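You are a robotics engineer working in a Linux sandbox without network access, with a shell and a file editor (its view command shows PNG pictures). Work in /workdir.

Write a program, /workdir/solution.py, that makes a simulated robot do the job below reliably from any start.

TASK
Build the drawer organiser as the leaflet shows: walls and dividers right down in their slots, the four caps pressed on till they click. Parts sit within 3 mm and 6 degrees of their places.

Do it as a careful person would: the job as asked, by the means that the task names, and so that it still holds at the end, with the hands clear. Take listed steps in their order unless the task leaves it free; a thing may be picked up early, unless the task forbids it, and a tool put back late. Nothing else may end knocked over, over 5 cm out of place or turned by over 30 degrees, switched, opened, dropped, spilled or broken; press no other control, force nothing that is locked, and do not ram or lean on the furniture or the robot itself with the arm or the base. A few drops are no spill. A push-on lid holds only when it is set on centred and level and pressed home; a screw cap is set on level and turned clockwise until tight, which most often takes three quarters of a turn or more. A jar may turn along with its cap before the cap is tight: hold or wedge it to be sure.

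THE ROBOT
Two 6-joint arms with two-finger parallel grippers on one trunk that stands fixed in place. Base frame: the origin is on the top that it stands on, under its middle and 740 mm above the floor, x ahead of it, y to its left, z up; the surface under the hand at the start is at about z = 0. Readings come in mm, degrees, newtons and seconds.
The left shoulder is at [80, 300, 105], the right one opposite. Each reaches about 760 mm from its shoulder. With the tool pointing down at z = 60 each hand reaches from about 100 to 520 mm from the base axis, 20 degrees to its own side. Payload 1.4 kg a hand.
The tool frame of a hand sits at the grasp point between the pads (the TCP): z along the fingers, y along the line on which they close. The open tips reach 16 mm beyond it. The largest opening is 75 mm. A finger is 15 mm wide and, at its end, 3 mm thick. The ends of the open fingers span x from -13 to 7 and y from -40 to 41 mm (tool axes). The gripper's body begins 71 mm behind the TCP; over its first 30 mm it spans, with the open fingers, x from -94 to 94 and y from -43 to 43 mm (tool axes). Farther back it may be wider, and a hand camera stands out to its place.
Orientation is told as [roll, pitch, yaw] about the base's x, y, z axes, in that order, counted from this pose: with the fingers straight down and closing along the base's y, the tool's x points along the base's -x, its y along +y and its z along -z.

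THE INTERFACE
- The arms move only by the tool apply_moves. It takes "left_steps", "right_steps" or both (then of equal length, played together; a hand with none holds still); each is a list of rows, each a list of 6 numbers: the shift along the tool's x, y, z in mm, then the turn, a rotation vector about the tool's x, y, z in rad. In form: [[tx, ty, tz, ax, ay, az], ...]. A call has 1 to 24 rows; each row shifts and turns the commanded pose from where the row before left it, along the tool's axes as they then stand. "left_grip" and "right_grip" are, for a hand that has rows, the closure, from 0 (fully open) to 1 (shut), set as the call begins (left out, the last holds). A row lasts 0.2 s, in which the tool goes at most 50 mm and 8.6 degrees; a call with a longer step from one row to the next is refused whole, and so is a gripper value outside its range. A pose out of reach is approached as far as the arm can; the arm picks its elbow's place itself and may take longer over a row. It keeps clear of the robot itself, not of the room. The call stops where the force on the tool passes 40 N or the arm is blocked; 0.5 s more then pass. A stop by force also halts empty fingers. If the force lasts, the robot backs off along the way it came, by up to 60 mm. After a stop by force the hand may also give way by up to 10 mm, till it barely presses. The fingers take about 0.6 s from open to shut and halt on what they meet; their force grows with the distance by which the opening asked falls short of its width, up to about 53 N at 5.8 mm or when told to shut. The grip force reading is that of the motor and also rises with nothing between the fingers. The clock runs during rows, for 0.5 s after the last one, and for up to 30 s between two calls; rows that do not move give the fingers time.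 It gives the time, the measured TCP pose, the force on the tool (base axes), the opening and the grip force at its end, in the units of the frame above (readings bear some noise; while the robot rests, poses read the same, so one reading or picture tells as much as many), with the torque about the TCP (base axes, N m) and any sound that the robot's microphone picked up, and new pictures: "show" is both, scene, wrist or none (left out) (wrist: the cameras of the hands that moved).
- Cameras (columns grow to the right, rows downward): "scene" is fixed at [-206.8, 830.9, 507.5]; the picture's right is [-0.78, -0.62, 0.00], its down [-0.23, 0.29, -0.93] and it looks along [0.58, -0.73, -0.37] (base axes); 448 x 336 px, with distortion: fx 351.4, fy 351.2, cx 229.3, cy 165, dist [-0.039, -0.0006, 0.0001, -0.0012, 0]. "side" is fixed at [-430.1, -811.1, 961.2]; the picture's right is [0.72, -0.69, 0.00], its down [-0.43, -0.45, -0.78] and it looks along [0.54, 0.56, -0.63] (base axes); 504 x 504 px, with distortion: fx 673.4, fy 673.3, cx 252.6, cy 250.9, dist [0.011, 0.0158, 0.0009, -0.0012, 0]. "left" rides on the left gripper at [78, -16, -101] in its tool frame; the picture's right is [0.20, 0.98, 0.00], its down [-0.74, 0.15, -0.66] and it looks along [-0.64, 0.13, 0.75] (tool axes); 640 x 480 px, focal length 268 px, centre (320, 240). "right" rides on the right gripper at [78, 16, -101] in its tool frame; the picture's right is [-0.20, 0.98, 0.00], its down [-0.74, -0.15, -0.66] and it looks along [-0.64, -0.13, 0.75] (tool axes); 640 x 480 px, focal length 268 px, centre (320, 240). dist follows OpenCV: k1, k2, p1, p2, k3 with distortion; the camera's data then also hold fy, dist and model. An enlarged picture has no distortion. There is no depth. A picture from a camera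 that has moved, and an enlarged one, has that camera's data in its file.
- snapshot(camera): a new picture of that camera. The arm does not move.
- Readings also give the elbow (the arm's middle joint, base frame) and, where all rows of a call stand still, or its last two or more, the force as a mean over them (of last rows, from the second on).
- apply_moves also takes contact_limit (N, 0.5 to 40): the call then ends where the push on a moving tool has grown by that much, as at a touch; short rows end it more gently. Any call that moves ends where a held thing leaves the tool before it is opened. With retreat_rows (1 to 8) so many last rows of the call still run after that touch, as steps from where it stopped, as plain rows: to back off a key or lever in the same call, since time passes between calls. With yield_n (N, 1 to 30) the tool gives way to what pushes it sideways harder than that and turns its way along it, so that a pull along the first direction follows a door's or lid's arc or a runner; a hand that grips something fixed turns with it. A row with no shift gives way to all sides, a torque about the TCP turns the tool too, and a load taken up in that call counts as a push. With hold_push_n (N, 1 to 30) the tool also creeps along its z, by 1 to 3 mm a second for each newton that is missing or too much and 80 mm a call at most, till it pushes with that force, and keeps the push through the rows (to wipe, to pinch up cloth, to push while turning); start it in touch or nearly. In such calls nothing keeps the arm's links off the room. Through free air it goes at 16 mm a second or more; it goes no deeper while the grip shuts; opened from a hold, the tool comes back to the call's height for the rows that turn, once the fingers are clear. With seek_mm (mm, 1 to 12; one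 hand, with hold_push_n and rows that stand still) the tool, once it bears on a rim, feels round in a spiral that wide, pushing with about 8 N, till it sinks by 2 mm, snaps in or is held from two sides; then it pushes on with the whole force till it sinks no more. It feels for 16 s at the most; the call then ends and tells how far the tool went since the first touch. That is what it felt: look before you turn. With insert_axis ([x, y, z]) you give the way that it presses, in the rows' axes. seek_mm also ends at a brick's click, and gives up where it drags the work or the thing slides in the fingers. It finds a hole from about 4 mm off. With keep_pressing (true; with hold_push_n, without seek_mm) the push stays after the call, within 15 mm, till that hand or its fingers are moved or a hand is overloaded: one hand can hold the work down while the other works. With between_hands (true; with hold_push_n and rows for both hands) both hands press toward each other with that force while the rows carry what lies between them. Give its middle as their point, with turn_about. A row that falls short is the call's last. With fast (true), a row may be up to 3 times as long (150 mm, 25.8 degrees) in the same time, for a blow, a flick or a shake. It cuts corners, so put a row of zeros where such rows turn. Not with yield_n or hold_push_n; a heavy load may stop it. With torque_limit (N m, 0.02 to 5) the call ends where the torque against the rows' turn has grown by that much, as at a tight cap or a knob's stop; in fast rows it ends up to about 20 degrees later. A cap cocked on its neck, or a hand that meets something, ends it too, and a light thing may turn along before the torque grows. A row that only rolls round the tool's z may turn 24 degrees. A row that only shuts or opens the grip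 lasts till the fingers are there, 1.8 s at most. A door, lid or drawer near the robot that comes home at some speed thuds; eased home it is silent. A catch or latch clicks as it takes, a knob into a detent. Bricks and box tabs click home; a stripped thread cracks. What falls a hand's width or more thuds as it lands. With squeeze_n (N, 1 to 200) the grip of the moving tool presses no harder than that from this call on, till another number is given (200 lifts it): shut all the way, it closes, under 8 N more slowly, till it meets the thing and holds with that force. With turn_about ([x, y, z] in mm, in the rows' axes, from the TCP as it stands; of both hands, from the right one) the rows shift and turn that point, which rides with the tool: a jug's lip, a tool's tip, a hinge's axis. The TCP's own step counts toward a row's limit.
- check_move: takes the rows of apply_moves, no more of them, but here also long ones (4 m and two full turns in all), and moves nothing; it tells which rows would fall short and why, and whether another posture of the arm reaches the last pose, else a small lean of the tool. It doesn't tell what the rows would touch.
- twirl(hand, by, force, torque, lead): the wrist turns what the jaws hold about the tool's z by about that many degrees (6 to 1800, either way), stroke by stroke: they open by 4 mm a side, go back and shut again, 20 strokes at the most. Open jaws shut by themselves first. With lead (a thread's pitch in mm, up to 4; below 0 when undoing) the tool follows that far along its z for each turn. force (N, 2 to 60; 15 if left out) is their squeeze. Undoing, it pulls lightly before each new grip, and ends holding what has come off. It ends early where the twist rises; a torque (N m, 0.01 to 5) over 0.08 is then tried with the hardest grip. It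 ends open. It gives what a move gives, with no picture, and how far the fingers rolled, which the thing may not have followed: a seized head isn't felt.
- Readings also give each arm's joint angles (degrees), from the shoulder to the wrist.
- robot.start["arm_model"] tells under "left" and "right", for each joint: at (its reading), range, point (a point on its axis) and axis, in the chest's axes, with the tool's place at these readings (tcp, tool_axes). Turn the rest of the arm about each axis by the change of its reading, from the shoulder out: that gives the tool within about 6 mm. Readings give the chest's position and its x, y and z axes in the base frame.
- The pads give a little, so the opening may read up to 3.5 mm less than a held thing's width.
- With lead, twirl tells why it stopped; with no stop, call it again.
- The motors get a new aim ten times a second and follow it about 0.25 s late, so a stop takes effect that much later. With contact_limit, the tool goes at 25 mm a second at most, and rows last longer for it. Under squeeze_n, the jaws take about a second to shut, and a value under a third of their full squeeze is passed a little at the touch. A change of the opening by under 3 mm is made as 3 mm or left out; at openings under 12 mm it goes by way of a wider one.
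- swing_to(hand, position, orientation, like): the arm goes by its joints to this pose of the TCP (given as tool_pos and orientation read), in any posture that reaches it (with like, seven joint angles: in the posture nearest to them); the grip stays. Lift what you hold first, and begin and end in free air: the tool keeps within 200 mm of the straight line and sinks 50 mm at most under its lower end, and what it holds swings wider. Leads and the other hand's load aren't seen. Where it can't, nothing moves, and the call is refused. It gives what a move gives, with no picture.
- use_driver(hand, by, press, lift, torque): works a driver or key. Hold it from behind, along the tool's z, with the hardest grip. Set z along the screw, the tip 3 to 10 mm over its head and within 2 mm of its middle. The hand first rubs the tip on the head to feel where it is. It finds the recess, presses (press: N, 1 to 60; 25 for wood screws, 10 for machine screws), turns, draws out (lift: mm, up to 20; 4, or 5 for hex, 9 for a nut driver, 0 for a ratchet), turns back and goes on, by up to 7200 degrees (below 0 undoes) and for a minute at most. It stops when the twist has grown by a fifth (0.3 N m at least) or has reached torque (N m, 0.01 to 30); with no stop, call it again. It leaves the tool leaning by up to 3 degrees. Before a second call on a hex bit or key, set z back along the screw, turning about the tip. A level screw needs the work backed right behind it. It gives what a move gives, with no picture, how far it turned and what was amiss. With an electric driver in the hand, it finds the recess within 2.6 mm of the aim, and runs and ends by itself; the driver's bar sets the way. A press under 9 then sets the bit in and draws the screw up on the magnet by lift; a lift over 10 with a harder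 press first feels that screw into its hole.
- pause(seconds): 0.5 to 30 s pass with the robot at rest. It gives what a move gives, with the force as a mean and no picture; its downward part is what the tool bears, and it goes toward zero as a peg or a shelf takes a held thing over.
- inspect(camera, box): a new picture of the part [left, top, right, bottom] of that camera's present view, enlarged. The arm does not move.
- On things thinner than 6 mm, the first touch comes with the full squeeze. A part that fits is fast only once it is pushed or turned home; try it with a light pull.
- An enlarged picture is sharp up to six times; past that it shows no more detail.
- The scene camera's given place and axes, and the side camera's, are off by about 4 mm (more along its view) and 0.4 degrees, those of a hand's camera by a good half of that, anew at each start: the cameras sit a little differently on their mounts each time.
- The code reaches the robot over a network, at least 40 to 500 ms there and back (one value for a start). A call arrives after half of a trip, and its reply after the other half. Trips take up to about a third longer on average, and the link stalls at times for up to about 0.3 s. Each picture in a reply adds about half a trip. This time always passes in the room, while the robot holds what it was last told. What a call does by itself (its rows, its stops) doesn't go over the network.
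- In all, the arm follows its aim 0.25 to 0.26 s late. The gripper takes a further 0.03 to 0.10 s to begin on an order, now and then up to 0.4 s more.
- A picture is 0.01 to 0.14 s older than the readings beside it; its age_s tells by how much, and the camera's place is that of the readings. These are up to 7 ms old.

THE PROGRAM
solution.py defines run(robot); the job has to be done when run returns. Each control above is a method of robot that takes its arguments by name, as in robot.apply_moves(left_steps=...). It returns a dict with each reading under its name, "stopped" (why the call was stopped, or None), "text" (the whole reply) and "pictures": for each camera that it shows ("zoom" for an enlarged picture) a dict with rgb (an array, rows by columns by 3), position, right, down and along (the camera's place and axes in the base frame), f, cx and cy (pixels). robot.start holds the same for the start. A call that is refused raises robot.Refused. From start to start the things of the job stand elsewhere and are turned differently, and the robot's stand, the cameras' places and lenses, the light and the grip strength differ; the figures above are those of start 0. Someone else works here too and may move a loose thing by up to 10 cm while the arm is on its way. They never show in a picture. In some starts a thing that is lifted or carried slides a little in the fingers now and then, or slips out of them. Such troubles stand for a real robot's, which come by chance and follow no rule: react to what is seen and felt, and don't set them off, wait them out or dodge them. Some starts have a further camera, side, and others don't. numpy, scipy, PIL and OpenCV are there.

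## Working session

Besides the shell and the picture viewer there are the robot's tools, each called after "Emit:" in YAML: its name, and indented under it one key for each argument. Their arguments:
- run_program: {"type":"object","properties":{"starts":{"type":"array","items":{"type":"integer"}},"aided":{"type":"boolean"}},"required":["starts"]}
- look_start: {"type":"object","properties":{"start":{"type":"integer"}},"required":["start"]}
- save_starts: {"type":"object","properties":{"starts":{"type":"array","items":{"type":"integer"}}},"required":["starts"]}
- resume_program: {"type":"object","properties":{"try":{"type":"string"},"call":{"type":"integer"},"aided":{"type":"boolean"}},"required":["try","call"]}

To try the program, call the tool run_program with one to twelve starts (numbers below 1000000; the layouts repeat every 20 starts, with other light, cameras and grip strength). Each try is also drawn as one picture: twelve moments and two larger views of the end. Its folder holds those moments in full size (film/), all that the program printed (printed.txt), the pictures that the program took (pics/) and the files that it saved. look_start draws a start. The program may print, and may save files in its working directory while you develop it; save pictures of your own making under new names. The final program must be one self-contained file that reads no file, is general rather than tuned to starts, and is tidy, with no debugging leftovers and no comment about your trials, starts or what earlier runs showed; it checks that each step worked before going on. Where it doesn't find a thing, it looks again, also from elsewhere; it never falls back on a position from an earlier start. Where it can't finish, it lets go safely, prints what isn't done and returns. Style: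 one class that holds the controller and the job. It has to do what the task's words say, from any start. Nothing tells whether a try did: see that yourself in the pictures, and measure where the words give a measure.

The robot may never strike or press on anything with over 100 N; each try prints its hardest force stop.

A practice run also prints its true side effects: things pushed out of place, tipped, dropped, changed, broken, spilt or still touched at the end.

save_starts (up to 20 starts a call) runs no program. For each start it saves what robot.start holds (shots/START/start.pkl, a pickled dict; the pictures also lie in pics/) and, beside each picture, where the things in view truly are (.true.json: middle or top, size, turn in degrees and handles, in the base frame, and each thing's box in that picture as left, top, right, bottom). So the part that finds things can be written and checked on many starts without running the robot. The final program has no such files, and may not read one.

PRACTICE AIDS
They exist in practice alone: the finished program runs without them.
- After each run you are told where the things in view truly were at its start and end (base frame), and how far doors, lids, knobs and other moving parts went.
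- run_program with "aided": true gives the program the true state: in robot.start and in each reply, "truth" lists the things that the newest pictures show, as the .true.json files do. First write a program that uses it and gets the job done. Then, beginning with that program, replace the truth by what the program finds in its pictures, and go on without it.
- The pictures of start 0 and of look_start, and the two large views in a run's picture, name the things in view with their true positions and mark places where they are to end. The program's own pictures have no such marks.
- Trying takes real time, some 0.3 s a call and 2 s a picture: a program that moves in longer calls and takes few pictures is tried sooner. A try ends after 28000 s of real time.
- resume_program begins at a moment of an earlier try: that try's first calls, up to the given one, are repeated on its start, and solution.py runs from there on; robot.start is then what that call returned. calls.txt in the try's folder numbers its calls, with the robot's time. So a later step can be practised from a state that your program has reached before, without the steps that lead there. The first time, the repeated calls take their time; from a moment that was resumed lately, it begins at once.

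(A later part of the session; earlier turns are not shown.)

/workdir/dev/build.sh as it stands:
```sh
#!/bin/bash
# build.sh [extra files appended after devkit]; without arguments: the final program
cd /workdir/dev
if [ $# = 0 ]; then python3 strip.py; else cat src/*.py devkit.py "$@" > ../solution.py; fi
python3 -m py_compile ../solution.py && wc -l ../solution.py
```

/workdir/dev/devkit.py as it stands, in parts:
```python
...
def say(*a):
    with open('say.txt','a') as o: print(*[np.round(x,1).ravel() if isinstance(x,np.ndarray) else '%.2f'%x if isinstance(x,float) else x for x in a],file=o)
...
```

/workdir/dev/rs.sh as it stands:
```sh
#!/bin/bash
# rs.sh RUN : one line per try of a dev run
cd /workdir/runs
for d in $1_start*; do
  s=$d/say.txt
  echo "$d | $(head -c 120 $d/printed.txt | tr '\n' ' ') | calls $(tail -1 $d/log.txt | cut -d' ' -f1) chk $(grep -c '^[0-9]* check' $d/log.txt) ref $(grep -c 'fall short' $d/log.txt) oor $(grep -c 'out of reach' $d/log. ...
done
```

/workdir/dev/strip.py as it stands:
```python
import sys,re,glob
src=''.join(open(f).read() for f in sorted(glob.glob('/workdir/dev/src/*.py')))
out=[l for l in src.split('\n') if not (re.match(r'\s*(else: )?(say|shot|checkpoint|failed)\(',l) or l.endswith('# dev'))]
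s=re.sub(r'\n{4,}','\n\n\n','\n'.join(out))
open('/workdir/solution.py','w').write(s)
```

Emit:
run_program:
  starts: [267,269,251,253,254,255,256,257,258,259]
  aided: true

```text
start 267: the program ran to its end; ended at 2053 s after 1205 calls; force stops 0; side effects: none; picture: runs/047_start267/film.png
truly, at the start (base frame, mm): organiser bottom middle [440.0, 56.0, 6.0], turned 89.0 degrees; corner post middle [405.0, 448.0, 41.0], turned -90.0 degrees; corner post middle [405.0, 386.0, 41.0], turned -90.0 degrees; corner post middle [405.0, 324.0, 41.0], turned -90.0 degrees; corner post middle [405.0, 262.0, 41.0], turned -90.0 degrees; long organiser wall middle [248.0, 355.0, 37.0], turned -90.0 degrees; short organiser wall middle [333.0, -158.0, 37.0], turned 12.0 degrees; long organiser wall middle [294.0, 355.0, 37.0], turned -90.0 degrees; short organiser wall middle [343.0, -205.0, 37.0], turned 12.0 degrees; long divider middle [340.0, 355.0, 37.0], turned -90.0 degrees; cross divider middle [352.0, -252.0, 37.0], turned 12.0 degrees; cross divider middle [362.0, -299.0, 37.0], turned 12.0 degrees; cross divider middle [372.0, -346.0, 37.0], turned 12.0 degrees; post cap middle [451.0, 465.0, 18.0], turned 60.0 degrees; post cap middle [500.0, 370.0, 18.0], turned -62.0 degrees; post cap middle [470.0, 324.0, 19.0], turned -90.0 degrees
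truly, at the end (base frame, mm): organiser bottom middle [440.0, 56.0, 6.0], turned 89.0 degrees; corner post middle [354.0, 180.0, 35.0], turned -91.0 degrees; corner post middle [526.0, -69.0, 35.0], turned 89.0 degrees; corner post middle [530.0, 177.0, 35.0], turned 179.0 degrees; corner post middle [350.0, -65.0, 35.0], turned -2.0 degrees; long organiser wall middle [528.0, 54.0, 40.0], turned 89.0 degrees; short organiser wall middle [437.0, -67.0, 40.0], turned -1.0 degrees; long organiser wall middle [352.0, 57.0, 40.0], turned 89.0 degrees; short organiser wall middle [442.0, 179.0, 40.0], turned 179.0 degrees; long divider middle [439.0, 56.0, 40.0], turned 89.0 degrees; cross divider middle [438.0, -14.0, 40.0], turned -1.0 degrees; cross divider middle [439.0, 40.0, 40.0], turned -1.0 degrees; cross divider middle [440.0, 102.0, 40.0], turned -1.0 degrees; post cap middle [350.0, -65.0, 68.0], turned -2.0 degrees; post cap middle [530.0, 177.0, 68.0], turned -91.0 degrees; post cap middle [354.0, 180.0, 68.0], turned 89.0 degrees
The organiser is built.
failed 2

start 269: the program ran to its end; ended at 1826 s after 1105 calls; force stops 0; side effects: none; picture: runs/047_start269/film.png
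truly, at the start (base frame, mm): organiser bottom middle [325.0, -61.0, 6.0], turned -92.0 degrees; corner post middle [372.0, 363.0, 41.0], turned 8.0 degrees; corner post middle [405.0, 286.0, 41.0], turned -90.0 degrees; corner post middle [405.0, 224.0, 41.0], turned -90.0 degrees; corner post middle [462.0, 67.0, 12.0], turned 39.0 degrees; long organiser wall middle [248.0, 255.0, 37.0], turned -90.0 degrees; short organiser wall middle [338.0, -267.0, 37.0], turned -6.0 degrees; long organiser wall middle [294.0, 255.0, 37.0], turned -90.0 degrees; short organiser wall middle [332.0, -315.0, 37.0], turned -6.0 degrees; long divider middle [340.0, 255.0, 37.0], turned -90.0 degrees; cross divider middle [327.0, -363.0, 37.0], turned -6.0 degrees; cross divider middle [322.0, -411.0, 37.0], turned -6.0 degrees; cross divider middle [317.0, -458.0, 37.0], turned -6.0 degrees; post cap middle [470.0, 348.0, 19.0], turned -90.0 degrees; post cap middle [470.0, 286.0, 19.0], turned -90.0 degrees; post cap middle [470.0, 224.0, 19.0], turned -90.0 degrees
truly, at the end (base frame, mm): organiser bottom middle [325.0, -61.0, 6.0], turned -92.0 degrees; corner post middle [417.0, 59.0, 35.0], turned 179.0 degrees; corner post middle [408.0, -187.0, 35.0], turned 88.0 degrees; corner post middle [232.0, -181.0, 35.0], turned -2.0 degrees; corner post middle [241.0, 65.0, 35.0], turned -92.0 degrees; long organiser wall middle [413.0, -64.0, 40.0], turned -92.0 degrees; short organiser wall middle [320.0, -184.0, 40.0], turned -2.0 degrees; long organiser wall middle [237.0, -57.0, 40.0], turned -92.0 degrees; short organiser wall middle [329.0, 62.0, 40.0], turned -2.0 degrees; long divider middle [324.0, -61.0, 40.0], turned -92.0 degrees; cross divider middle [325.0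, -45.0, 40.0], turned -2.0 degrees; cross divider middle [327.0, 9.0, 40.0], turned -2.0 degrees; cross divider middle [323.0, -107.0, 40.0], turned -3.0 degrees; post cap middle [408.0, -187.0, 68.0], turned 178.0 degrees; post cap middle [232.0, -181.0, 68.0], turned -92.0 degrees; post cap middle [241.0, 65.0, 68.0], turned 178.0 degrees
The organiser is built.
failed 2

start 251: the program ran to its end; ended at 1767 s after 1116 calls; force stops 0; side effects: none; picture: runs/047_start251/film.png
truly, at the start (base frame, mm): organiser bottom middle [322.0, -5.0, 6.0], turned 83.0 degrees; corner post middle [405.0, 398.0, 41.0], turned -90.0 degrees; corner post middle [443.0, 154.0, 32.0], turned -71.0 degrees; corner post middle [369.0, 247.0, 25.0], turned -25.0 degrees; corner post middle [371.0, 191.0, 21.0], turned -22.0 degrees; long organiser wall middle [248.0, 305.0, 37.0], turned -90.0 degrees; short organiser wall middle [349.0, -213.0, 37.0], turned -5.0 degrees; long organiser wall middle [294.0, 305.0, 37.0], turned -90.0 degrees; short organiser wall middle [345.0, -261.0, 37.0], turned -5.0 degrees; long divider middle [338.0, 305.0, 37.0], turned -90.0 degrees; cross divider middle [341.0, -309.0, 37.0], turned -5.0 degrees; cross divider middle [337.0, -357.0, 37.0], turned -5.0 degrees; cross divider middle [333.0, -405.0, 37.0], turned -5.0 degrees; post cap middle [470.0, 398.0, 19.0], turned -90.0 degrees; post cap middle [470.0, 336.0, 19.0], turned -90.0 degrees; post cap middle [497.0, 259.0, 18.0], turned 69.0 degrees
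truly, at the end (base frame, mm): organiser bottom middle [322.0, -5.0, 6.0], turned 83.0 degrees; corner post middle [394.0, -139.0, 35.0], turned 83.0 degrees; corner post middle [425.0, 106.0, 35.0], turned 173.0 degrees; corner post middle [251.0, 128.0, 35.0], turned -97.0 degrees; corner post middle [220.0, -117.0, 35.0], turned -7.0 degrees; long organiser wall middle [410.0, -17.0, 40.0], turned 83.0 degrees; short organiser wall middle [307.0, -128.0, 40.0], turned -7.0 degrees; long organiser wall middle [235.0, 6.0, 40.0], turned 83.0 degrees; short organiser wall middle [338.0, 117.0, 40.0], turned -7.0 degrees; long divider middle [323.0, -6.0, 40.0], turned 83.0 degrees; cross divider middle [321.0, -21.0, 40.0], turned -7.0 degrees; cross divider middle [329.0, 40.0, 40.0], turned -7.0 degrees; cross divider middle [313.0, -75.0, 40.0], turned -7.0 degrees; post cap middle [251.0, 128.0, 68.0], turned -97.0 degrees; post cap middle [220.0, -117.0, 68.0], turned -7.0 degrees; post cap middle [425.0, 106.0, 68.0], turned 83.0 degrees
The organiser is built.
failed 3

start 253: the program ran to its end; ended at 1701 s after 1198 calls; force stops 0; side effects: none; picture: runs/047_start253/film.png
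truly, at the start (base frame, mm): organiser bottom middle [400.0, 18.0, 6.0], turned 10.0 degrees; corner post middle [361.0, 406.0, 41.0], turned -95.0 degrees; corner post middle [355.0, 344.0, 41.0], turned -95.0 degrees; corner post middle [350.0, 282.0, 41.0], turned -95.0 degrees; corner post middle [368.0, 231.0, 41.0], turned -120.0 degrees; long organiser wall middle [196.0, 327.0, 37.0], turned -95.0 degrees; short organiser wall middle [293.0, -213.0, 37.0], turned 0.0 degrees; long organiser wall middle [242.0, 323.0, 37.0], turned -95.0 degrees; short organiser wall middle [294.0, -261.0, 37.0], turned 0.0 degrees; long divider middle [288.0, 319.0, 37.0], turned -95.0 degrees; cross divider middle [294.0, -309.0, 37.0], turned 0.0 degrees; cross divider middle [294.0, -357.0, 37.0], turned 0.0 degrees; cross divider middle [294.0, -405.0, 37.0], turned 0.0 degrees; post cap middle [401.0, 404.0, 18.0], turned 66.0 degrees; post cap middle [420.0, 338.0, 19.0], turned -95.0 degrees; post cap middle [414.0, 277.0, 19.0], turned -95.0 degrees
truly, at the end (base frame, mm): organiser bottom middle [400.0, 18.0, 6.0], turned 10.0 degrees; corner post middle [294.0, -89.0, 35.0], turned 11.0 degrees; corner post middle [263.0, 84.0, 35.0], turned -80.0 degrees; corner post middle [506.0, 126.0, 35.0], turned -170.0 degrees; corner post middle [536.0, -47.0, 35.0], turned 100.0 degrees; long organiser wall middle [384.0, 105.0, 40.0], turned -170.0 degrees; short organiser wall middle [521.0, 40.0, 40.0], turned -80.0 degrees; long organiser wall middle [415.0, -68.0, 40.0], turned -170.0 degrees; short organiser wall middle [278.0, -2.0, 40.0], turned 100.0 degrees; long divider middle [399.0, 19.0, 40.0], turned -170.0 degrees; cross divider middle [415.0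, 22.0, 40.0], turned -80.0 degrees; cross divider middle [354.0, 11.0, 40.0], turned 100.0 degrees; cross divider middle [468.0, 31.0, 40.0], turned 100.0 degrees; post cap middle [506.0, 126.0, 68.0], turned 100.0 degrees; post cap middle [294.0, -89.0, 68.0], turned 101.0 degrees; post cap middle [263.0, 84.0, 68.0], turned -80.0 degrees
The organiser is built.
failed 3

start 254: the program ran to its end; ended at 1919 s after 1028 calls; force stops 0; side effects: none; picture: runs/047_start254/film.png
truly, at the start (base frame, mm): organiser bottom middle [427.0, -179.0, 6.0], turned 0.0 degrees; corner post middle [405.0, 248.0, 41.0], turned -90.0 degrees; corner post middle [571.0, 19.0, 32.0], turned 106.0 degrees; corner post middle [405.0, 124.0, 41.0], turned -90.0 degrees; corner post middle [369.0, 48.0, 37.0], turned -1.0 degrees; long organiser wall middle [248.0, 155.0, 37.0], turned -90.0 degrees; short organiser wall middle [262.0, -355.0, 37.0], turned 11.0 degrees; long organiser wall middle [294.0, 155.0, 37.0], turned -90.0 degrees; short organiser wall middle [271.0, -402.0, 37.0], turned 11.0 degrees; long divider middle [338.0, 155.0, 37.0], turned -90.0 degrees; cross divider middle [281.0, -449.0, 37.0], turned 11.0 degrees; cross divider middle [290.0, -496.0, 37.0], turned 11.0 degrees; cross divider middle [299.0, -543.0, 37.0], turned 11.0 degrees; post cap middle [470.0, 248.0, 19.0], turned -90.0 degrees; post cap middle [470.0, 186.0, 19.0], turned -90.0 degrees; post cap middle [470.0, 124.0, 19.0], turned -90.0 degrees
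truly, at the end (base frame, mm): organiser bottom middle [408.0, -173.0, 6.0], turned -2.0 degrees; corner post middle [288.0, -82.0, 35.0], turned -91.0 degrees; corner post middle [529.0, -265.0, 35.0], turned 88.0 degrees; corner post middle [534.0, -89.0, 35.0], turned 178.0 degrees; corner post middle [282.0, -258.0, 35.0], turned -2.0 degrees; long organiser wall middle [411.0, -85.0, 40.0], turned 178.0 degrees; short organiser wall middle [285.0, -169.0, 40.0], turned 88.0 degrees; long organiser wall middle [405.0, -261.0, 40.0], turned 178.0 degrees; short organiser wall middle [531.0, -176.0, 40.0], turned 88.0 degrees; long divider middle [408.0, -173.0, 40.0], turned 178.0 degrees; cross divider middle [478.0, -174.0, 40.0], turned 88.0 degrees; cross divider middle [424.0, -173.0, 40.0], turned 88.0 degrees; cross divider middle [362.0, -171.0, 40.0], turned 88.0 degrees; post cap middle [288.0, -82.0, 68.0], turned 179.0 degrees; post cap middle [529.0, -265.0, 68.0], turned 178.0 degrees; post cap middle [534.0, -89.0, 68.0], turned 178.0 degrees
The organiser is built.
failed 0

start 255: the program ran to its end; ended at 1769 s after 1060 calls; force stops 0; side effects: none; picture: runs/047_start255/film.png
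truly, at the start (base frame, mm): organiser bottom middle [326.0, -23.0, 6.0], turned 174.0 degrees; corner post middle [405.0, 348.0, 41.0], turned -90.0 degrees; corner post middle [405.0, 286.0, 41.0], turned -90.0 degrees; corner post middle [381.0, 208.0, 41.0], turned 127.0 degrees; corner post middle [442.0, 137.0, 41.0], turned -105.0 degrees; long organiser wall middle [248.0, 255.0, 37.0], turned -90.0 degrees; short organiser wall middle [356.0, -255.0, 37.0], turned 1.0 degrees; long organiser wall middle [294.0, 255.0, 37.0], turned -90.0 degrees; short organiser wall middle [357.0, -303.0, 37.0], turned 1.0 degrees; long divider middle [340.0, 255.0, 37.0], turned -90.0 degrees; cross divider middle [359.0, -351.0, 37.0], turned 1.0 degrees; cross divider middle [360.0, -399.0, 37.0], turned 1.0 degrees; cross divider middle [361.0, -447.0, 37.0], turned 1.0 degrees; post cap middle [470.0, 348.0, 19.0], turned -90.0 degrees; post cap middle [470.0, 286.0, 19.0], turned -90.0 degrees; post cap middle [493.0, 193.0, 17.0], turned -90.0 degrees
truly, at the end (base frame, mm): organiser bottom middle [326.0, -23.0, 6.0], turned 174.0 degrees; corner post middle [214.0, 77.0, 35.0], turned -96.0 degrees; corner post middle [195.0, -98.0, 35.0], turned -6.0 degrees; corner post middle [440.0, -124.0, 35.0], turned 84.0 degrees; corner post middle [458.0, 51.0, 35.0], turned 174.0 degrees; long organiser wall middle [318.0, -111.0, 40.0], turned -6.0 degrees; short organiser wall middle [449.0, -36.0, 40.0], turned 84.0 degrees; long organiser wall middle [336.0, 64.0, 40.0], turned -6.0 degrees; short organiser wall middle [204.0, -11.0, 40.0], turned 84.0 degrees; long divider middle [327.0, -23.0, 40.0], turned -6.0 degrees; cross divider middle [373.0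, -28.0, 40.0], turned 84.0 degrees; cross divider middle [311.0, -22.0, 40.0], turned 84.0 degrees; cross divider middle [257.0, -16.0, 40.0], turned 84.0 degrees; post cap middle [195.0, -98.0, 68.0], turned 174.0 degrees; post cap middle [440.0, -124.0, 68.0], turned 84.0 degrees; post cap middle [214.0, 77.0, 68.0], turned 174.0 degrees
The organiser is built.
failed 1

start 256: the program ran to its end; ended at 1741 s after 1169 calls; force stops 0; side effects: none; picture: runs/047_start256/film.png
truly, at the start (base frame, mm): organiser bottom middle [339.0, -3.0, 6.0], turned -84.0 degrees; corner post middle [429.0, 404.0, 41.0], turned 19.0 degrees; corner post middle [405.0, 336.0, 41.0], turned -90.0 degrees; corner post middle [448.0, 140.0, 12.0], turned 46.0 degrees; corner post middle [369.0, 241.0, 21.0], turned 16.0 degrees; long organiser wall middle [248.0, 305.0, 37.0], turned -90.0 degrees; short organiser wall middle [265.0, -206.0, 37.0], turned 7.0 degrees; long organiser wall middle [294.0, 305.0, 37.0], turned -90.0 degrees; short organiser wall middle [270.0, -254.0, 37.0], turned 7.0 degrees; long divider middle [338.0, 305.0, 37.0], turned -90.0 degrees; cross divider middle [276.0, -301.0, 37.0], turned 7.0 degrees; cross divider middle [281.0, -349.0, 37.0], turned 7.0 degrees; cross divider middle [287.0, -397.0, 37.0], turned 7.0 degrees; post cap middle [500.0, 398.0, 18.0], turned -64.0 degrees; post cap middle [503.0, 343.0, 18.0], turned -54.0 degrees; post cap middle [495.0, 203.0, 18.0], turned -116.0 degrees
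truly, at the end (base frame, mm): organiser bottom middle [339.0, -3.0, 6.0], turned -84.0 degrees; corner post middle [415.0, 128.0, 35.0], turned -174.0 degrees; corner post middle [439.0, -117.0, 35.0], turned 96.0 degrees; corner post middle [240.0, 110.0, 35.0], turned -84.0 degrees; corner post middle [264.0, -135.0, 35.0], turned 6.0 degrees; long organiser wall middle [427.0, 5.0, 40.0], turned 96.0 degrees; short organiser wall middle [327.0, 119.0, 40.0], turned 6.0 degrees; long organiser wall middle [252.0, -12.0, 40.0], turned 96.0 degrees; short organiser wall middle [352.0, -126.0, 40.0], turned 6.0 degrees; long divider middle [339.0, -4.0, 40.0], turned 96.0 degrees; cross divider middle [334.0, 42.0, 40.0], turned 6.0 degrees; cross divider middle [341.0, -20.0, 40.0], turned 6.0 degrees; cross divider middle [346.0, -73.0, 40.0], turned 6.0 degrees; post cap middle [240.0, 110.0, 68.0], turned -174.0 degrees; post cap middle [439.0, -117.0, 68.0], turned -174.0 degrees; post cap middle [415.0, 128.0, 68.0], turned -84.0 degrees
The organiser is built.
failed 1

start 257: the program ran to its end; ended at 1888 s after 1063 calls; force stops 0; side effects: none; picture: runs/047_start257/film.png
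truly, at the start (base frame, mm): organiser bottom middle [437.0, 53.0, 6.0], turned 177.0 degrees; corner post middle [466.0, 458.0, 30.0], turned -91.0 degrees; corner post middle [516.0, 203.0, 32.0], turned 68.0 degrees; corner post middle [405.0, 324.0, 41.0], turned -90.0 degrees; corner post middle [371.0, 193.0, 12.0], turned -56.0 degrees; long organiser wall middle [248.0, 355.0, 37.0], turned -90.0 degrees; short organiser wall middle [329.0, -163.0, 37.0], turned 11.0 degrees; long organiser wall middle [294.0, 355.0, 37.0], turned -90.0 degrees; short organiser wall middle [338.0, -211.0, 37.0], turned 11.0 degrees; long divider middle [340.0, 355.0, 37.0], turned -90.0 degrees; cross divider middle [346.0, -258.0, 37.0], turned 11.0 degrees; cross divider middle [355.0, -305.0, 37.0], turned 11.0 degrees; cross divider middle [364.0, -352.0, 37.0], turned 11.0 degrees; post cap middle [378.0, 449.0, 18.0], turned -76.0 degrees; post cap middle [430.0, 395.0, 17.0], turned 106.0 degrees; post cap middle [470.0, 324.0, 19.0], turned -90.0 degrees
truly, at the end (base frame, mm): organiser bottom middle [429.0, 52.0, 6.0], turned 177.0 degrees; corner post middle [311.0, 147.0, 35.0], turned -93.0 degrees; corner post middle [556.0, 133.0, 35.0], turned 179.0 degrees; corner post middle [300.0, -28.0, 35.0], turned -3.0 degrees; long organiser wall middle [423.0, -36.0, 40.0], turned 177.0 degrees; short organiser wall middle [552.0, 44.0, 40.0], turned 87.0 degrees; long organiser wall middle [433.0, 140.0, 40.0], turned 177.0 degrees; short organiser wall middle [305.0, 59.0, 40.0], turned 87.0 degrees; long divider middle [428.0, 52.0, 40.0], turned 176.0 degrees; cross divider middle [498.0, 47.0, 40.0], turned 87.0 degrees; cross divider middle [444.0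, 51.0, 40.0], turned 87.0 degrees; cross divider middle [382.0, 55.0, 40.0], turned 87.0 degrees; post cap middle [556.0, 133.0, 68.0], turned -91.0 degrees; post cap middle [546.0, -43.0, 68.0], turned 87.0 degrees; post cap middle [300.0, -28.0, 68.0], turned 87.0 degrees; post cap middle [311.0, 147.0, 68.0], turned -93.0 degrees
The organiser is built.
failed 0

start 258: the program ran to its end; ended at 2389 s after 1207 calls; force stops 0; side effects: none; picture: runs/047_start258/film.png
truly, at the start (base frame, mm): organiser bottom middle [443.0, -26.0, 6.0], turned -179.0 degrees; corner post middle [443.0, 407.0, 41.0], turned -141.0 degrees; corner post middle [514.0, 143.0, 32.0], turned 84.0 degrees; corner post middle [452.0, 153.0, 12.0], turned 91.0 degrees; corner post middle [379.0, 217.0, 41.0], turned 92.0 degrees; long organiser wall middle [248.0, 305.0, 37.0], turned -90.0 degrees; short organiser wall middle [361.0, -200.0, 37.0], turned -8.0 degrees; long organiser wall middle [294.0, 305.0, 37.0], turned -90.0 degrees; short organiser wall middle [355.0, -247.0, 37.0], turned -8.0 degrees; long divider middle [340.0, 305.0, 37.0], turned -90.0 degrees; cross divider middle [348.0, -295.0, 37.0], turned -8.0 degrees; cross divider middle [342.0, -342.0, 37.0], turned -8.0 degrees; cross divider middle [335.0, -390.0, 37.0], turned -8.0 degrees; post cap middle [493.0, 408.0, 17.0], turned -2.0 degrees; post cap middle [446.0, 341.0, 17.0], turned 12.0 degrees; post cap middle [521.0, 299.0, 14.0], turned -93.0 degrees
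truly, at the end (base frame, mm): organiser bottom middle [438.0, -25.0, 6.0], turned -179.0 degrees; corner post middle [313.0, 61.0, 35.0], turned -89.0 degrees; corner post middle [559.0, 65.0, 35.0], turned -179.0 degrees; corner post middle [316.0, -115.0, 35.0], turned 1.0 degrees; corner post middle [562.0, -111.0, 35.0], turned 91.0 degrees; long organiser wall middle [436.0, 63.0, 40.0], turned -179.0 degrees; short organiser wall middle [561.0, -23.0, 40.0], turned -89.0 degrees; long organiser wall middle [439.0, -113.0, 40.0], turned -179.0 degrees; short organiser wall middle [314.0, -26.0, 40.0], turned 91.0 degrees; long divider middle [438.0, -24.0, 40.0], turned -179.0 degrees; cross divider middle [508.0, -24.0, 40.0], turned 91.0 degrees; cross divider middle [454.0, -24.0, 40.0], turned 91.0 degrees; cross divider middle [392.0, -25.0, 40.0], turned 91.0 degrees; post cap middle [316.0, -115.0, 68.0], turned 1.0 degrees; post cap middle [562.0, -111.0, 68.0], turned -179.0 degrees; post cap middle [313.0, 61.0, 68.0], turned -89.0 degrees
The organiser is built.
failed 2

start 259: the program ran to its end; ended at 2260 s after 1324 calls; force stops 0; side effects: none; picture: runs/047_start259/film.png
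truly, at the start (base frame, mm): organiser bottom middle [403.0, 51.0, 6.0], turned 170.0 degrees; corner post middle [439.0, 447.0, 33.0], turned 179.0 degrees; corner post middle [593.0, 212.0, 32.0], turned -44.0 degrees; corner post middle [439.0, 241.0, 30.0], turned 51.0 degrees; corner post middle [466.0, 189.0, 12.0], turned -165.0 degrees; long organiser wall middle [248.0, 355.0, 37.0], turned -90.0 degrees; short organiser wall middle [318.0, -149.0, 37.0], turned 5.0 degrees; long organiser wall middle [294.0, 355.0, 37.0], turned -90.0 degrees; short organiser wall middle [322.0, -197.0, 37.0], turned 5.0 degrees; long divider middle [340.0, 355.0, 37.0], turned -90.0 degrees; cross divider middle [326.0, -245.0, 37.0], turned 5.0 degrees; cross divider middle [330.0, -292.0, 37.0], turned 5.0 degrees; cross divider middle [335.0, -340.0, 37.0], turned 5.0 degrees; post cap middle [471.0, 448.0, 19.0], turned -91.0 degrees; post cap middle [470.0, 386.0, 19.0], turned -90.0 degrees; post cap middle [470.0, 324.0, 19.0], turned -90.0 degrees
truly, at the end (base frame, mm): organiser bottom middle [403.0, 51.0, 6.0], turned 170.0 degrees; corner post middle [296.0, 158.0, 35.0], turned -100.0 degrees; corner post middle [509.0, -56.0, 35.0], turned 80.0 degrees; corner post middle [539.0, 117.0, 35.0], turned 170.0 degrees; corner post middle [267.0, -16.0, 35.0], turned -9.0 degrees; long organiser wall middle [388.0, -36.0, 40.0], turned 170.0 degrees; short organiser wall middle [524.0, 30.0, 40.0], turned 80.0 degrees; long organiser wall middle [417.0, 138.0, 40.0], turned 170.0 degrees; short organiser wall middle [281.0, 71.0, 40.0], turned 80.0 degrees; long divider middle [402.0, 51.0, 40.0], turned 170.0 degrees; cross divider middle [471.0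, 39.0, 40.0], turned 80.0 degrees; cross divider middle [418.0, 48.0, 40.0], turned 80.0 degrees; cross divider middle [357.0, 58.0, 40.0], turned 80.0 degrees; post cap middle [296.0, 158.0, 68.0], turned -100.0 degrees; post cap middle [267.0, -16.0, 68.0], turned 80.0 degrees; post cap middle [509.0, -56.0, 68.0], turned -100.0 degrees
The organiser is built.
failed 2
```

```bash
cd /workdir/dev; diff -rq src src_046; ./rs.sh 047; grep -h "NO ROUTE" ../runs/047_*/say.txt | sed 's/  */ /g' | cut -c1-200; cat > fl.sh <<'EOF'
#!/bin/bash
# fl.sh RUN : the failed moves that are not plain slides
for d in /workdir/runs/$1_*; do grep "^PLAN\|^FAILED\|STOP\|LOST\|SLID\|^sight\|^width\|^in \|^NO " $d/say.txt | awk -v r=${d##*start} '/^PLAN/{b=$0;next} {b=b" ; "$0} /^FAILED/{print r, b; b=""}' | sed 's/  */ /g; s/ t[0-9]* cpu[0-9]* mb[0-9]*//; s/\[ /[/g' | cut -c1-${W:-230}; done
EOF
chmod +x fl.sh; ./fl.sh 047
```

```text
047_start251 | The organiser is built. failed 3  | calls 1116 chk 276 ref 60 oor 2 |  1 NO ROUTE,
047_start253 | The organiser is built. failed 3  | calls 1198 chk 318 ref 120 oor 0 |  2 NO ROUTE,
047_start254 | The organiser is built. failed 0  | calls 1028 chk 200 ref 0 oor 0 |  1 NUDGE,
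047_start255 | The organiser is built. failed 1  | calls 1060 chk 294 ref 120 oor 0 |  2 NO ROUTE,
047_start256 | The organiser is built. failed 1  | calls 1169 chk 274 ref 60 oor 0 |  1 NO ROUTE,
047_start257 | The organiser is built. failed 0  | calls 1063 chk 197 ref 0 oor 0 |  2 NUDGE, 1 STOP,
047_start258 | The organiser is built. failed 2  | calls 1207 chk 280 ref 60 oor 0 |  1 NO ROUTE, 1 NUDGE,
047_start259 | The organiser is built. failed 2  | calls 1324 chk 271 ref 0 oor 0 | 
047_start267 | The organiser is built. failed 2  | calls 1205 chk 225 ref 0 oor 0 |  1 ASIDE,
047_start269 | The organiser is built. failed 2  | calls 1105 chk 213 ref 0 oor 0 | 
NO ROUTE 426 left [ 54.7 -25.1 105.5 69.8 0. 0.2] [-53.8 -18.1 142.1 1.6 -35.6 -96.1] [189.7 20. 269.2 96.5 75.6 20. 41.5 197.1]
NO ROUTE 330 right [-54.4 -25. 104.9 70.1 -0. -0.4] [33.3 26.7 72.4 68.7 40.3 60.4] [193.5 20. 307.3 101.7 117.4 20. 53.5 256.5]
NO ROUTE 418 right [-54.9 -25.2 105.8 69.3 0.4 0.3] [ 18.2 -12.7 118.3 46.4 27.2 48.6] [190.7 20. 159.2 98.9 110.1 20. 25.3 116.5]
NO ROUTE 796 right [-54.7 -24.9 105.4 69.4 0.2 0.2] [40.1 6.6 94.8 66.8 41.6 74.8] [202.7 20. 225.9 103.4 139.8 20. 27.6 225.3]
NO ROUTE 856 right [-54.7 -24.9 105.4 69.4 0.2 0.2] [38.2 3.4 95.2 76.9 42.6 79.1] [202.9 20. 225.8 103.4 150.4 20. 28.2 197.6]
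NO ROUTE 412 left [ 54.7 -25.1 105.4 69.3 -0. 0.6] [-15.9 -52.7 136.5 51.6 -17.6 -39.5] [206.5 20. 119.6 106. 146.6 20. 36.3 35.6]
NO ROUTE 994 left [ 54.6 -24.7 104.9 69.9 -0.3 -0.2] [-36.5 20. 84.5 76.2 -43.9 -48.9] [196. 20. 282.8 103.4 116.9 20. 31.2 186.7]
251 PLAN 445 post loose [365. 276. 26.] -> [123. 88.] left hand over 13.59 ; sight post left q 0.82 178 [2.3 3.9 0.1 -3.5 1.7 5.5] ; FAILED 453
251 PLAN 736 cross divider held [337. -303. 9.] -> [-16. 0.] right put 1.24 ; hold 1 0.75 0.90 79 mv 14.54 SLID [-4.3 -0.5 6.2 -0.2 -5.5 0. ] ; hold 2 0.73 0.91 224 mv 1.63 SLID [1.1 0.3 -1.8 0.1 -0.8 -0.3] ; FAILED 747
251 PLAN 811 cross divider held [332. -398. 10.] -> [-70.2 0. ] right put 0.99 ; hold 1 0.73 0.92 80 mv 13.09 SLID [-2.8 -0.4 6.1 -0.5 -4.6 0. ] ; hold 2 0.49 0.84 252 mv 1.63 SLID [0.9 0.3 -2.6 0.2 -0.2 -0.1] ; FAILED 822
253 PLAN 530 short wall held [285. -266. 9.] -> [123. 0.] right put 1.07 ; in 537 [-0.2 -2.3 56.4 -0.2 -1.8 56. ] ; in 542 [1.6 -2. 56.1 1.6 -1.6 56.2] ; in 556 [0.2 -2.8 54.2 0.2 -2.8 54.7] ; in 563 [-0.3 -4.8 54.2 -0.3 -4.3 54.9
253 PLAN 633 long wall held [249. 323. 10.] -> [0. 88.] right put 1.78 ; hold 1 0.78 0.99 64 mv 13.83 SLID [6.2 0.1 -0.2 0.1 4.6 -0.1] ; FAILED 644
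253 PLAN 772 cross divider held [284. -409. 9.] -> [-70.2 0. ] right put 3.57 ; hold 1 0.21 0.86 101 mv 21.72 SLID [17.3 -0.1 11.3 -0.3 -0.7 0.3] ; FAILED 784
255 PLAN 520 long divider held [355. 255. 9.] -> [0. 0.] left put 1.23 ; hold 1 0.25 0.83 99 mv 24.01 SLID [5.6 -0.2 20.2 0.1 -1.4 -0.1] ; FAILED 531
256 PLAN 659 long divider held [351. 303. 9.] -> [0. 0.] left put 1.15 ; in 669 [1.9 1. 43.7 1.9 0.5 45.2] ; in 676 [0.9 -0.5 22.2 0.9 -0.2 22.5] ; in 681 [1.8 0.6 20. 1.8 0.6 20.2] ; hold 2 0.20 0.77 351 mv 17.20 SLID [4.3 -0. -3
258 PLAN 248 post held [513. 145. 9.] -> [-123. -88.] left put 1.29 ; hold 2 0.59 0.80 269 mv 1.06 SLID [1.7 0.2 -2. -0.5 0.1 0.3] ; FAILED 258
258 PLAN 866 cap held [232. 139. 8.] -> [-123. 88.] right put 8.18 ; in 877 [-1.2 4.9 9. ] ; in 883 [0.7 1.4 4.4] ; in 899 [-1. 1. 4.2] ; in 923 [-0.2 0.9 4. ] ; FAILED 928
259 PLAN 417 post held [457. 219. 14.] -> [123. 88.] left hand over 10.04 ; hold 1 0.33 0.54 127 mv 7.80 SLID [-6.3 -0.3 2. -0.3 1.1 0.5] ; FAILED 424
259 PLAN 778 long divider held [334. 362. 8.] -> [0. 0.] left put 1.03 ; in 789 [0.1 0.4 52.5 0.1 0.2 52. ] ; in 794 [-0.6 -0.5 53.3 -0.6 0. 51. ] ; hold 2 0.31 0.79 354 mv 27.69 SLID [9.3 1.7 23.9 -0.6 0.6 -0.3] ; FAILED 805
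267 PLAN 444 long wall held [383. 58. 147.] -> [0. -88.] right put 2.82 ; hold 1 0.59 0.89 75 mv 9.51 SLID [-0.2 0.1 2.8 0. -3.9 0.3] ; FAILED 454
267 PLAN 664 short wall held [481. -29. 126.] -> [123. 0.] left put 2.54 ; in 671 [-7.4 2. 54.3 -7.5 3.5 49.2] ; in 675 [-5.1 1.6 53.9 -5.2 3.4 48.7] ; in 689 [-7. 1.4 54.5 -7.1 2.3 49.6] ; in 693 [-6.4 1.7 54.1 -6.5 2.9 48.8] ; i
269 PLAN 726 cross divider held [320. -454. 9.] -> [45.8 0. ] right put 1.00 ; hold 1 0.32 0.84 81 mv 22.97 SLID [-0.6 -0.1 21.1 -0.8 -1. -0.1] ; hold 2 0.38 0.83 214 mv 7.52 SLID [2.3 0.4 -5.7 1. 0.9 -0.1] ; FAILED 737
269 PLAN 979 cap held [457. 293. 20.] -> [123. -88.] left put 1.76 ; hold 1 0.72 0.84 41 mv 1.68 SLID [-0.4 -0.3 1.7 0.1 -1.3 -0. ] ; FAILED 984
```

```bash
cd /workdir/dev && ./build.sh && python3 lint.py; wc -l /workdir/solution.py; cp /workdir/solution.py /workdir/dev/final_048.py; grep -n "truth\|open(\|debug\|say.txt\|log.txt" /workdir/solution.py | head; grep -c "^class " /workdir/solution.py; head -60 /workdir/solution.py
```

```text
2438 ../solution.py
unused globals {'make_grasps', '_', 'run'}
unused attrs {None, '__init__'}
unknown self attrs set()
2438 /workdir/solution.py
1
"""Builds the drawer organiser with two soft arms and their hand cameras.

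The hand cameras find every part by matching its edges, and views of the bottom calibrate the arms
throughout. Each part is then picked up, regripped if need be, and put in, in the leaflet's order:
posts, walls, long divider, cross dividers, caps. Grips, seats and clicks are checked as it goes.

Lengths are in mm and poses are 4 x 4 matrices; joint angles are in degrees, twists in radians.
The world frame is the base frame with the table top at z = 0.
"""
from itertools import islice, product
from types import SimpleNamespace as Record

import cv2
import numpy as np
from scipy.linalg import block_diag
from scipy.spatial.transform import Rotation

RAD = np.pi / 180
EYE = np.eye(4)


# ---------------------------------------------------------------------------------------------
# Poses (all of these also take stacks)

def pose(rotation=np.eye(3), position=(0, 0, 0)):
    rotation, position = np.asarray(rotation), np.asarray(position)
    out = np.zeros(np.broadcast_shapes(rotation.shape[:-2], position.shape[:-1]) + (4, 4))
    out[..., :3, :3], out[..., :3, 3], out[..., 3, 3] = rotation, position, 1
    return out


def shift(x=0, y=0, z=0):
    return pose(position=np.stack(np.broadcast_arrays(x, y, z), -1))


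def turn(axis, degrees):
    angle = np.radians(degrees)
    i, j = {"x": (1, 2), "y": (2, 0), "z": (0, 1)}[axis]
    out = np.tile(EYE, np.shape(angle) + (1, 1))
    out[..., i, i] = out[..., j, j] = np.cos(angle)
    out[..., j, i], out[..., i, j] = np.sin(angle), -np.sin(angle)
    return out


def inverse(T):
    back = np.swapaxes(T[..., :3, :3], -1, -2)
    return pose(back, -(back @ T[..., :3, 3:])[..., 0])


def carry(T, points):
    return points @ np.swapaxes(T[..., :3, :3], -1, -2) + T[..., None, :3, 3]


def twist(step, centre=np.zeros(3)):
    """The motion that turns by step[3:] about centre and shifts it by step[:3]."""
    step = np.asarray(step, float)
    rotation = Rotation.from_rotvec(step[..., 3:]).as_matrix()
    return pose(rotation, centre + step[..., :3] - (rotation @ centre[..., None])[..., 0])
```

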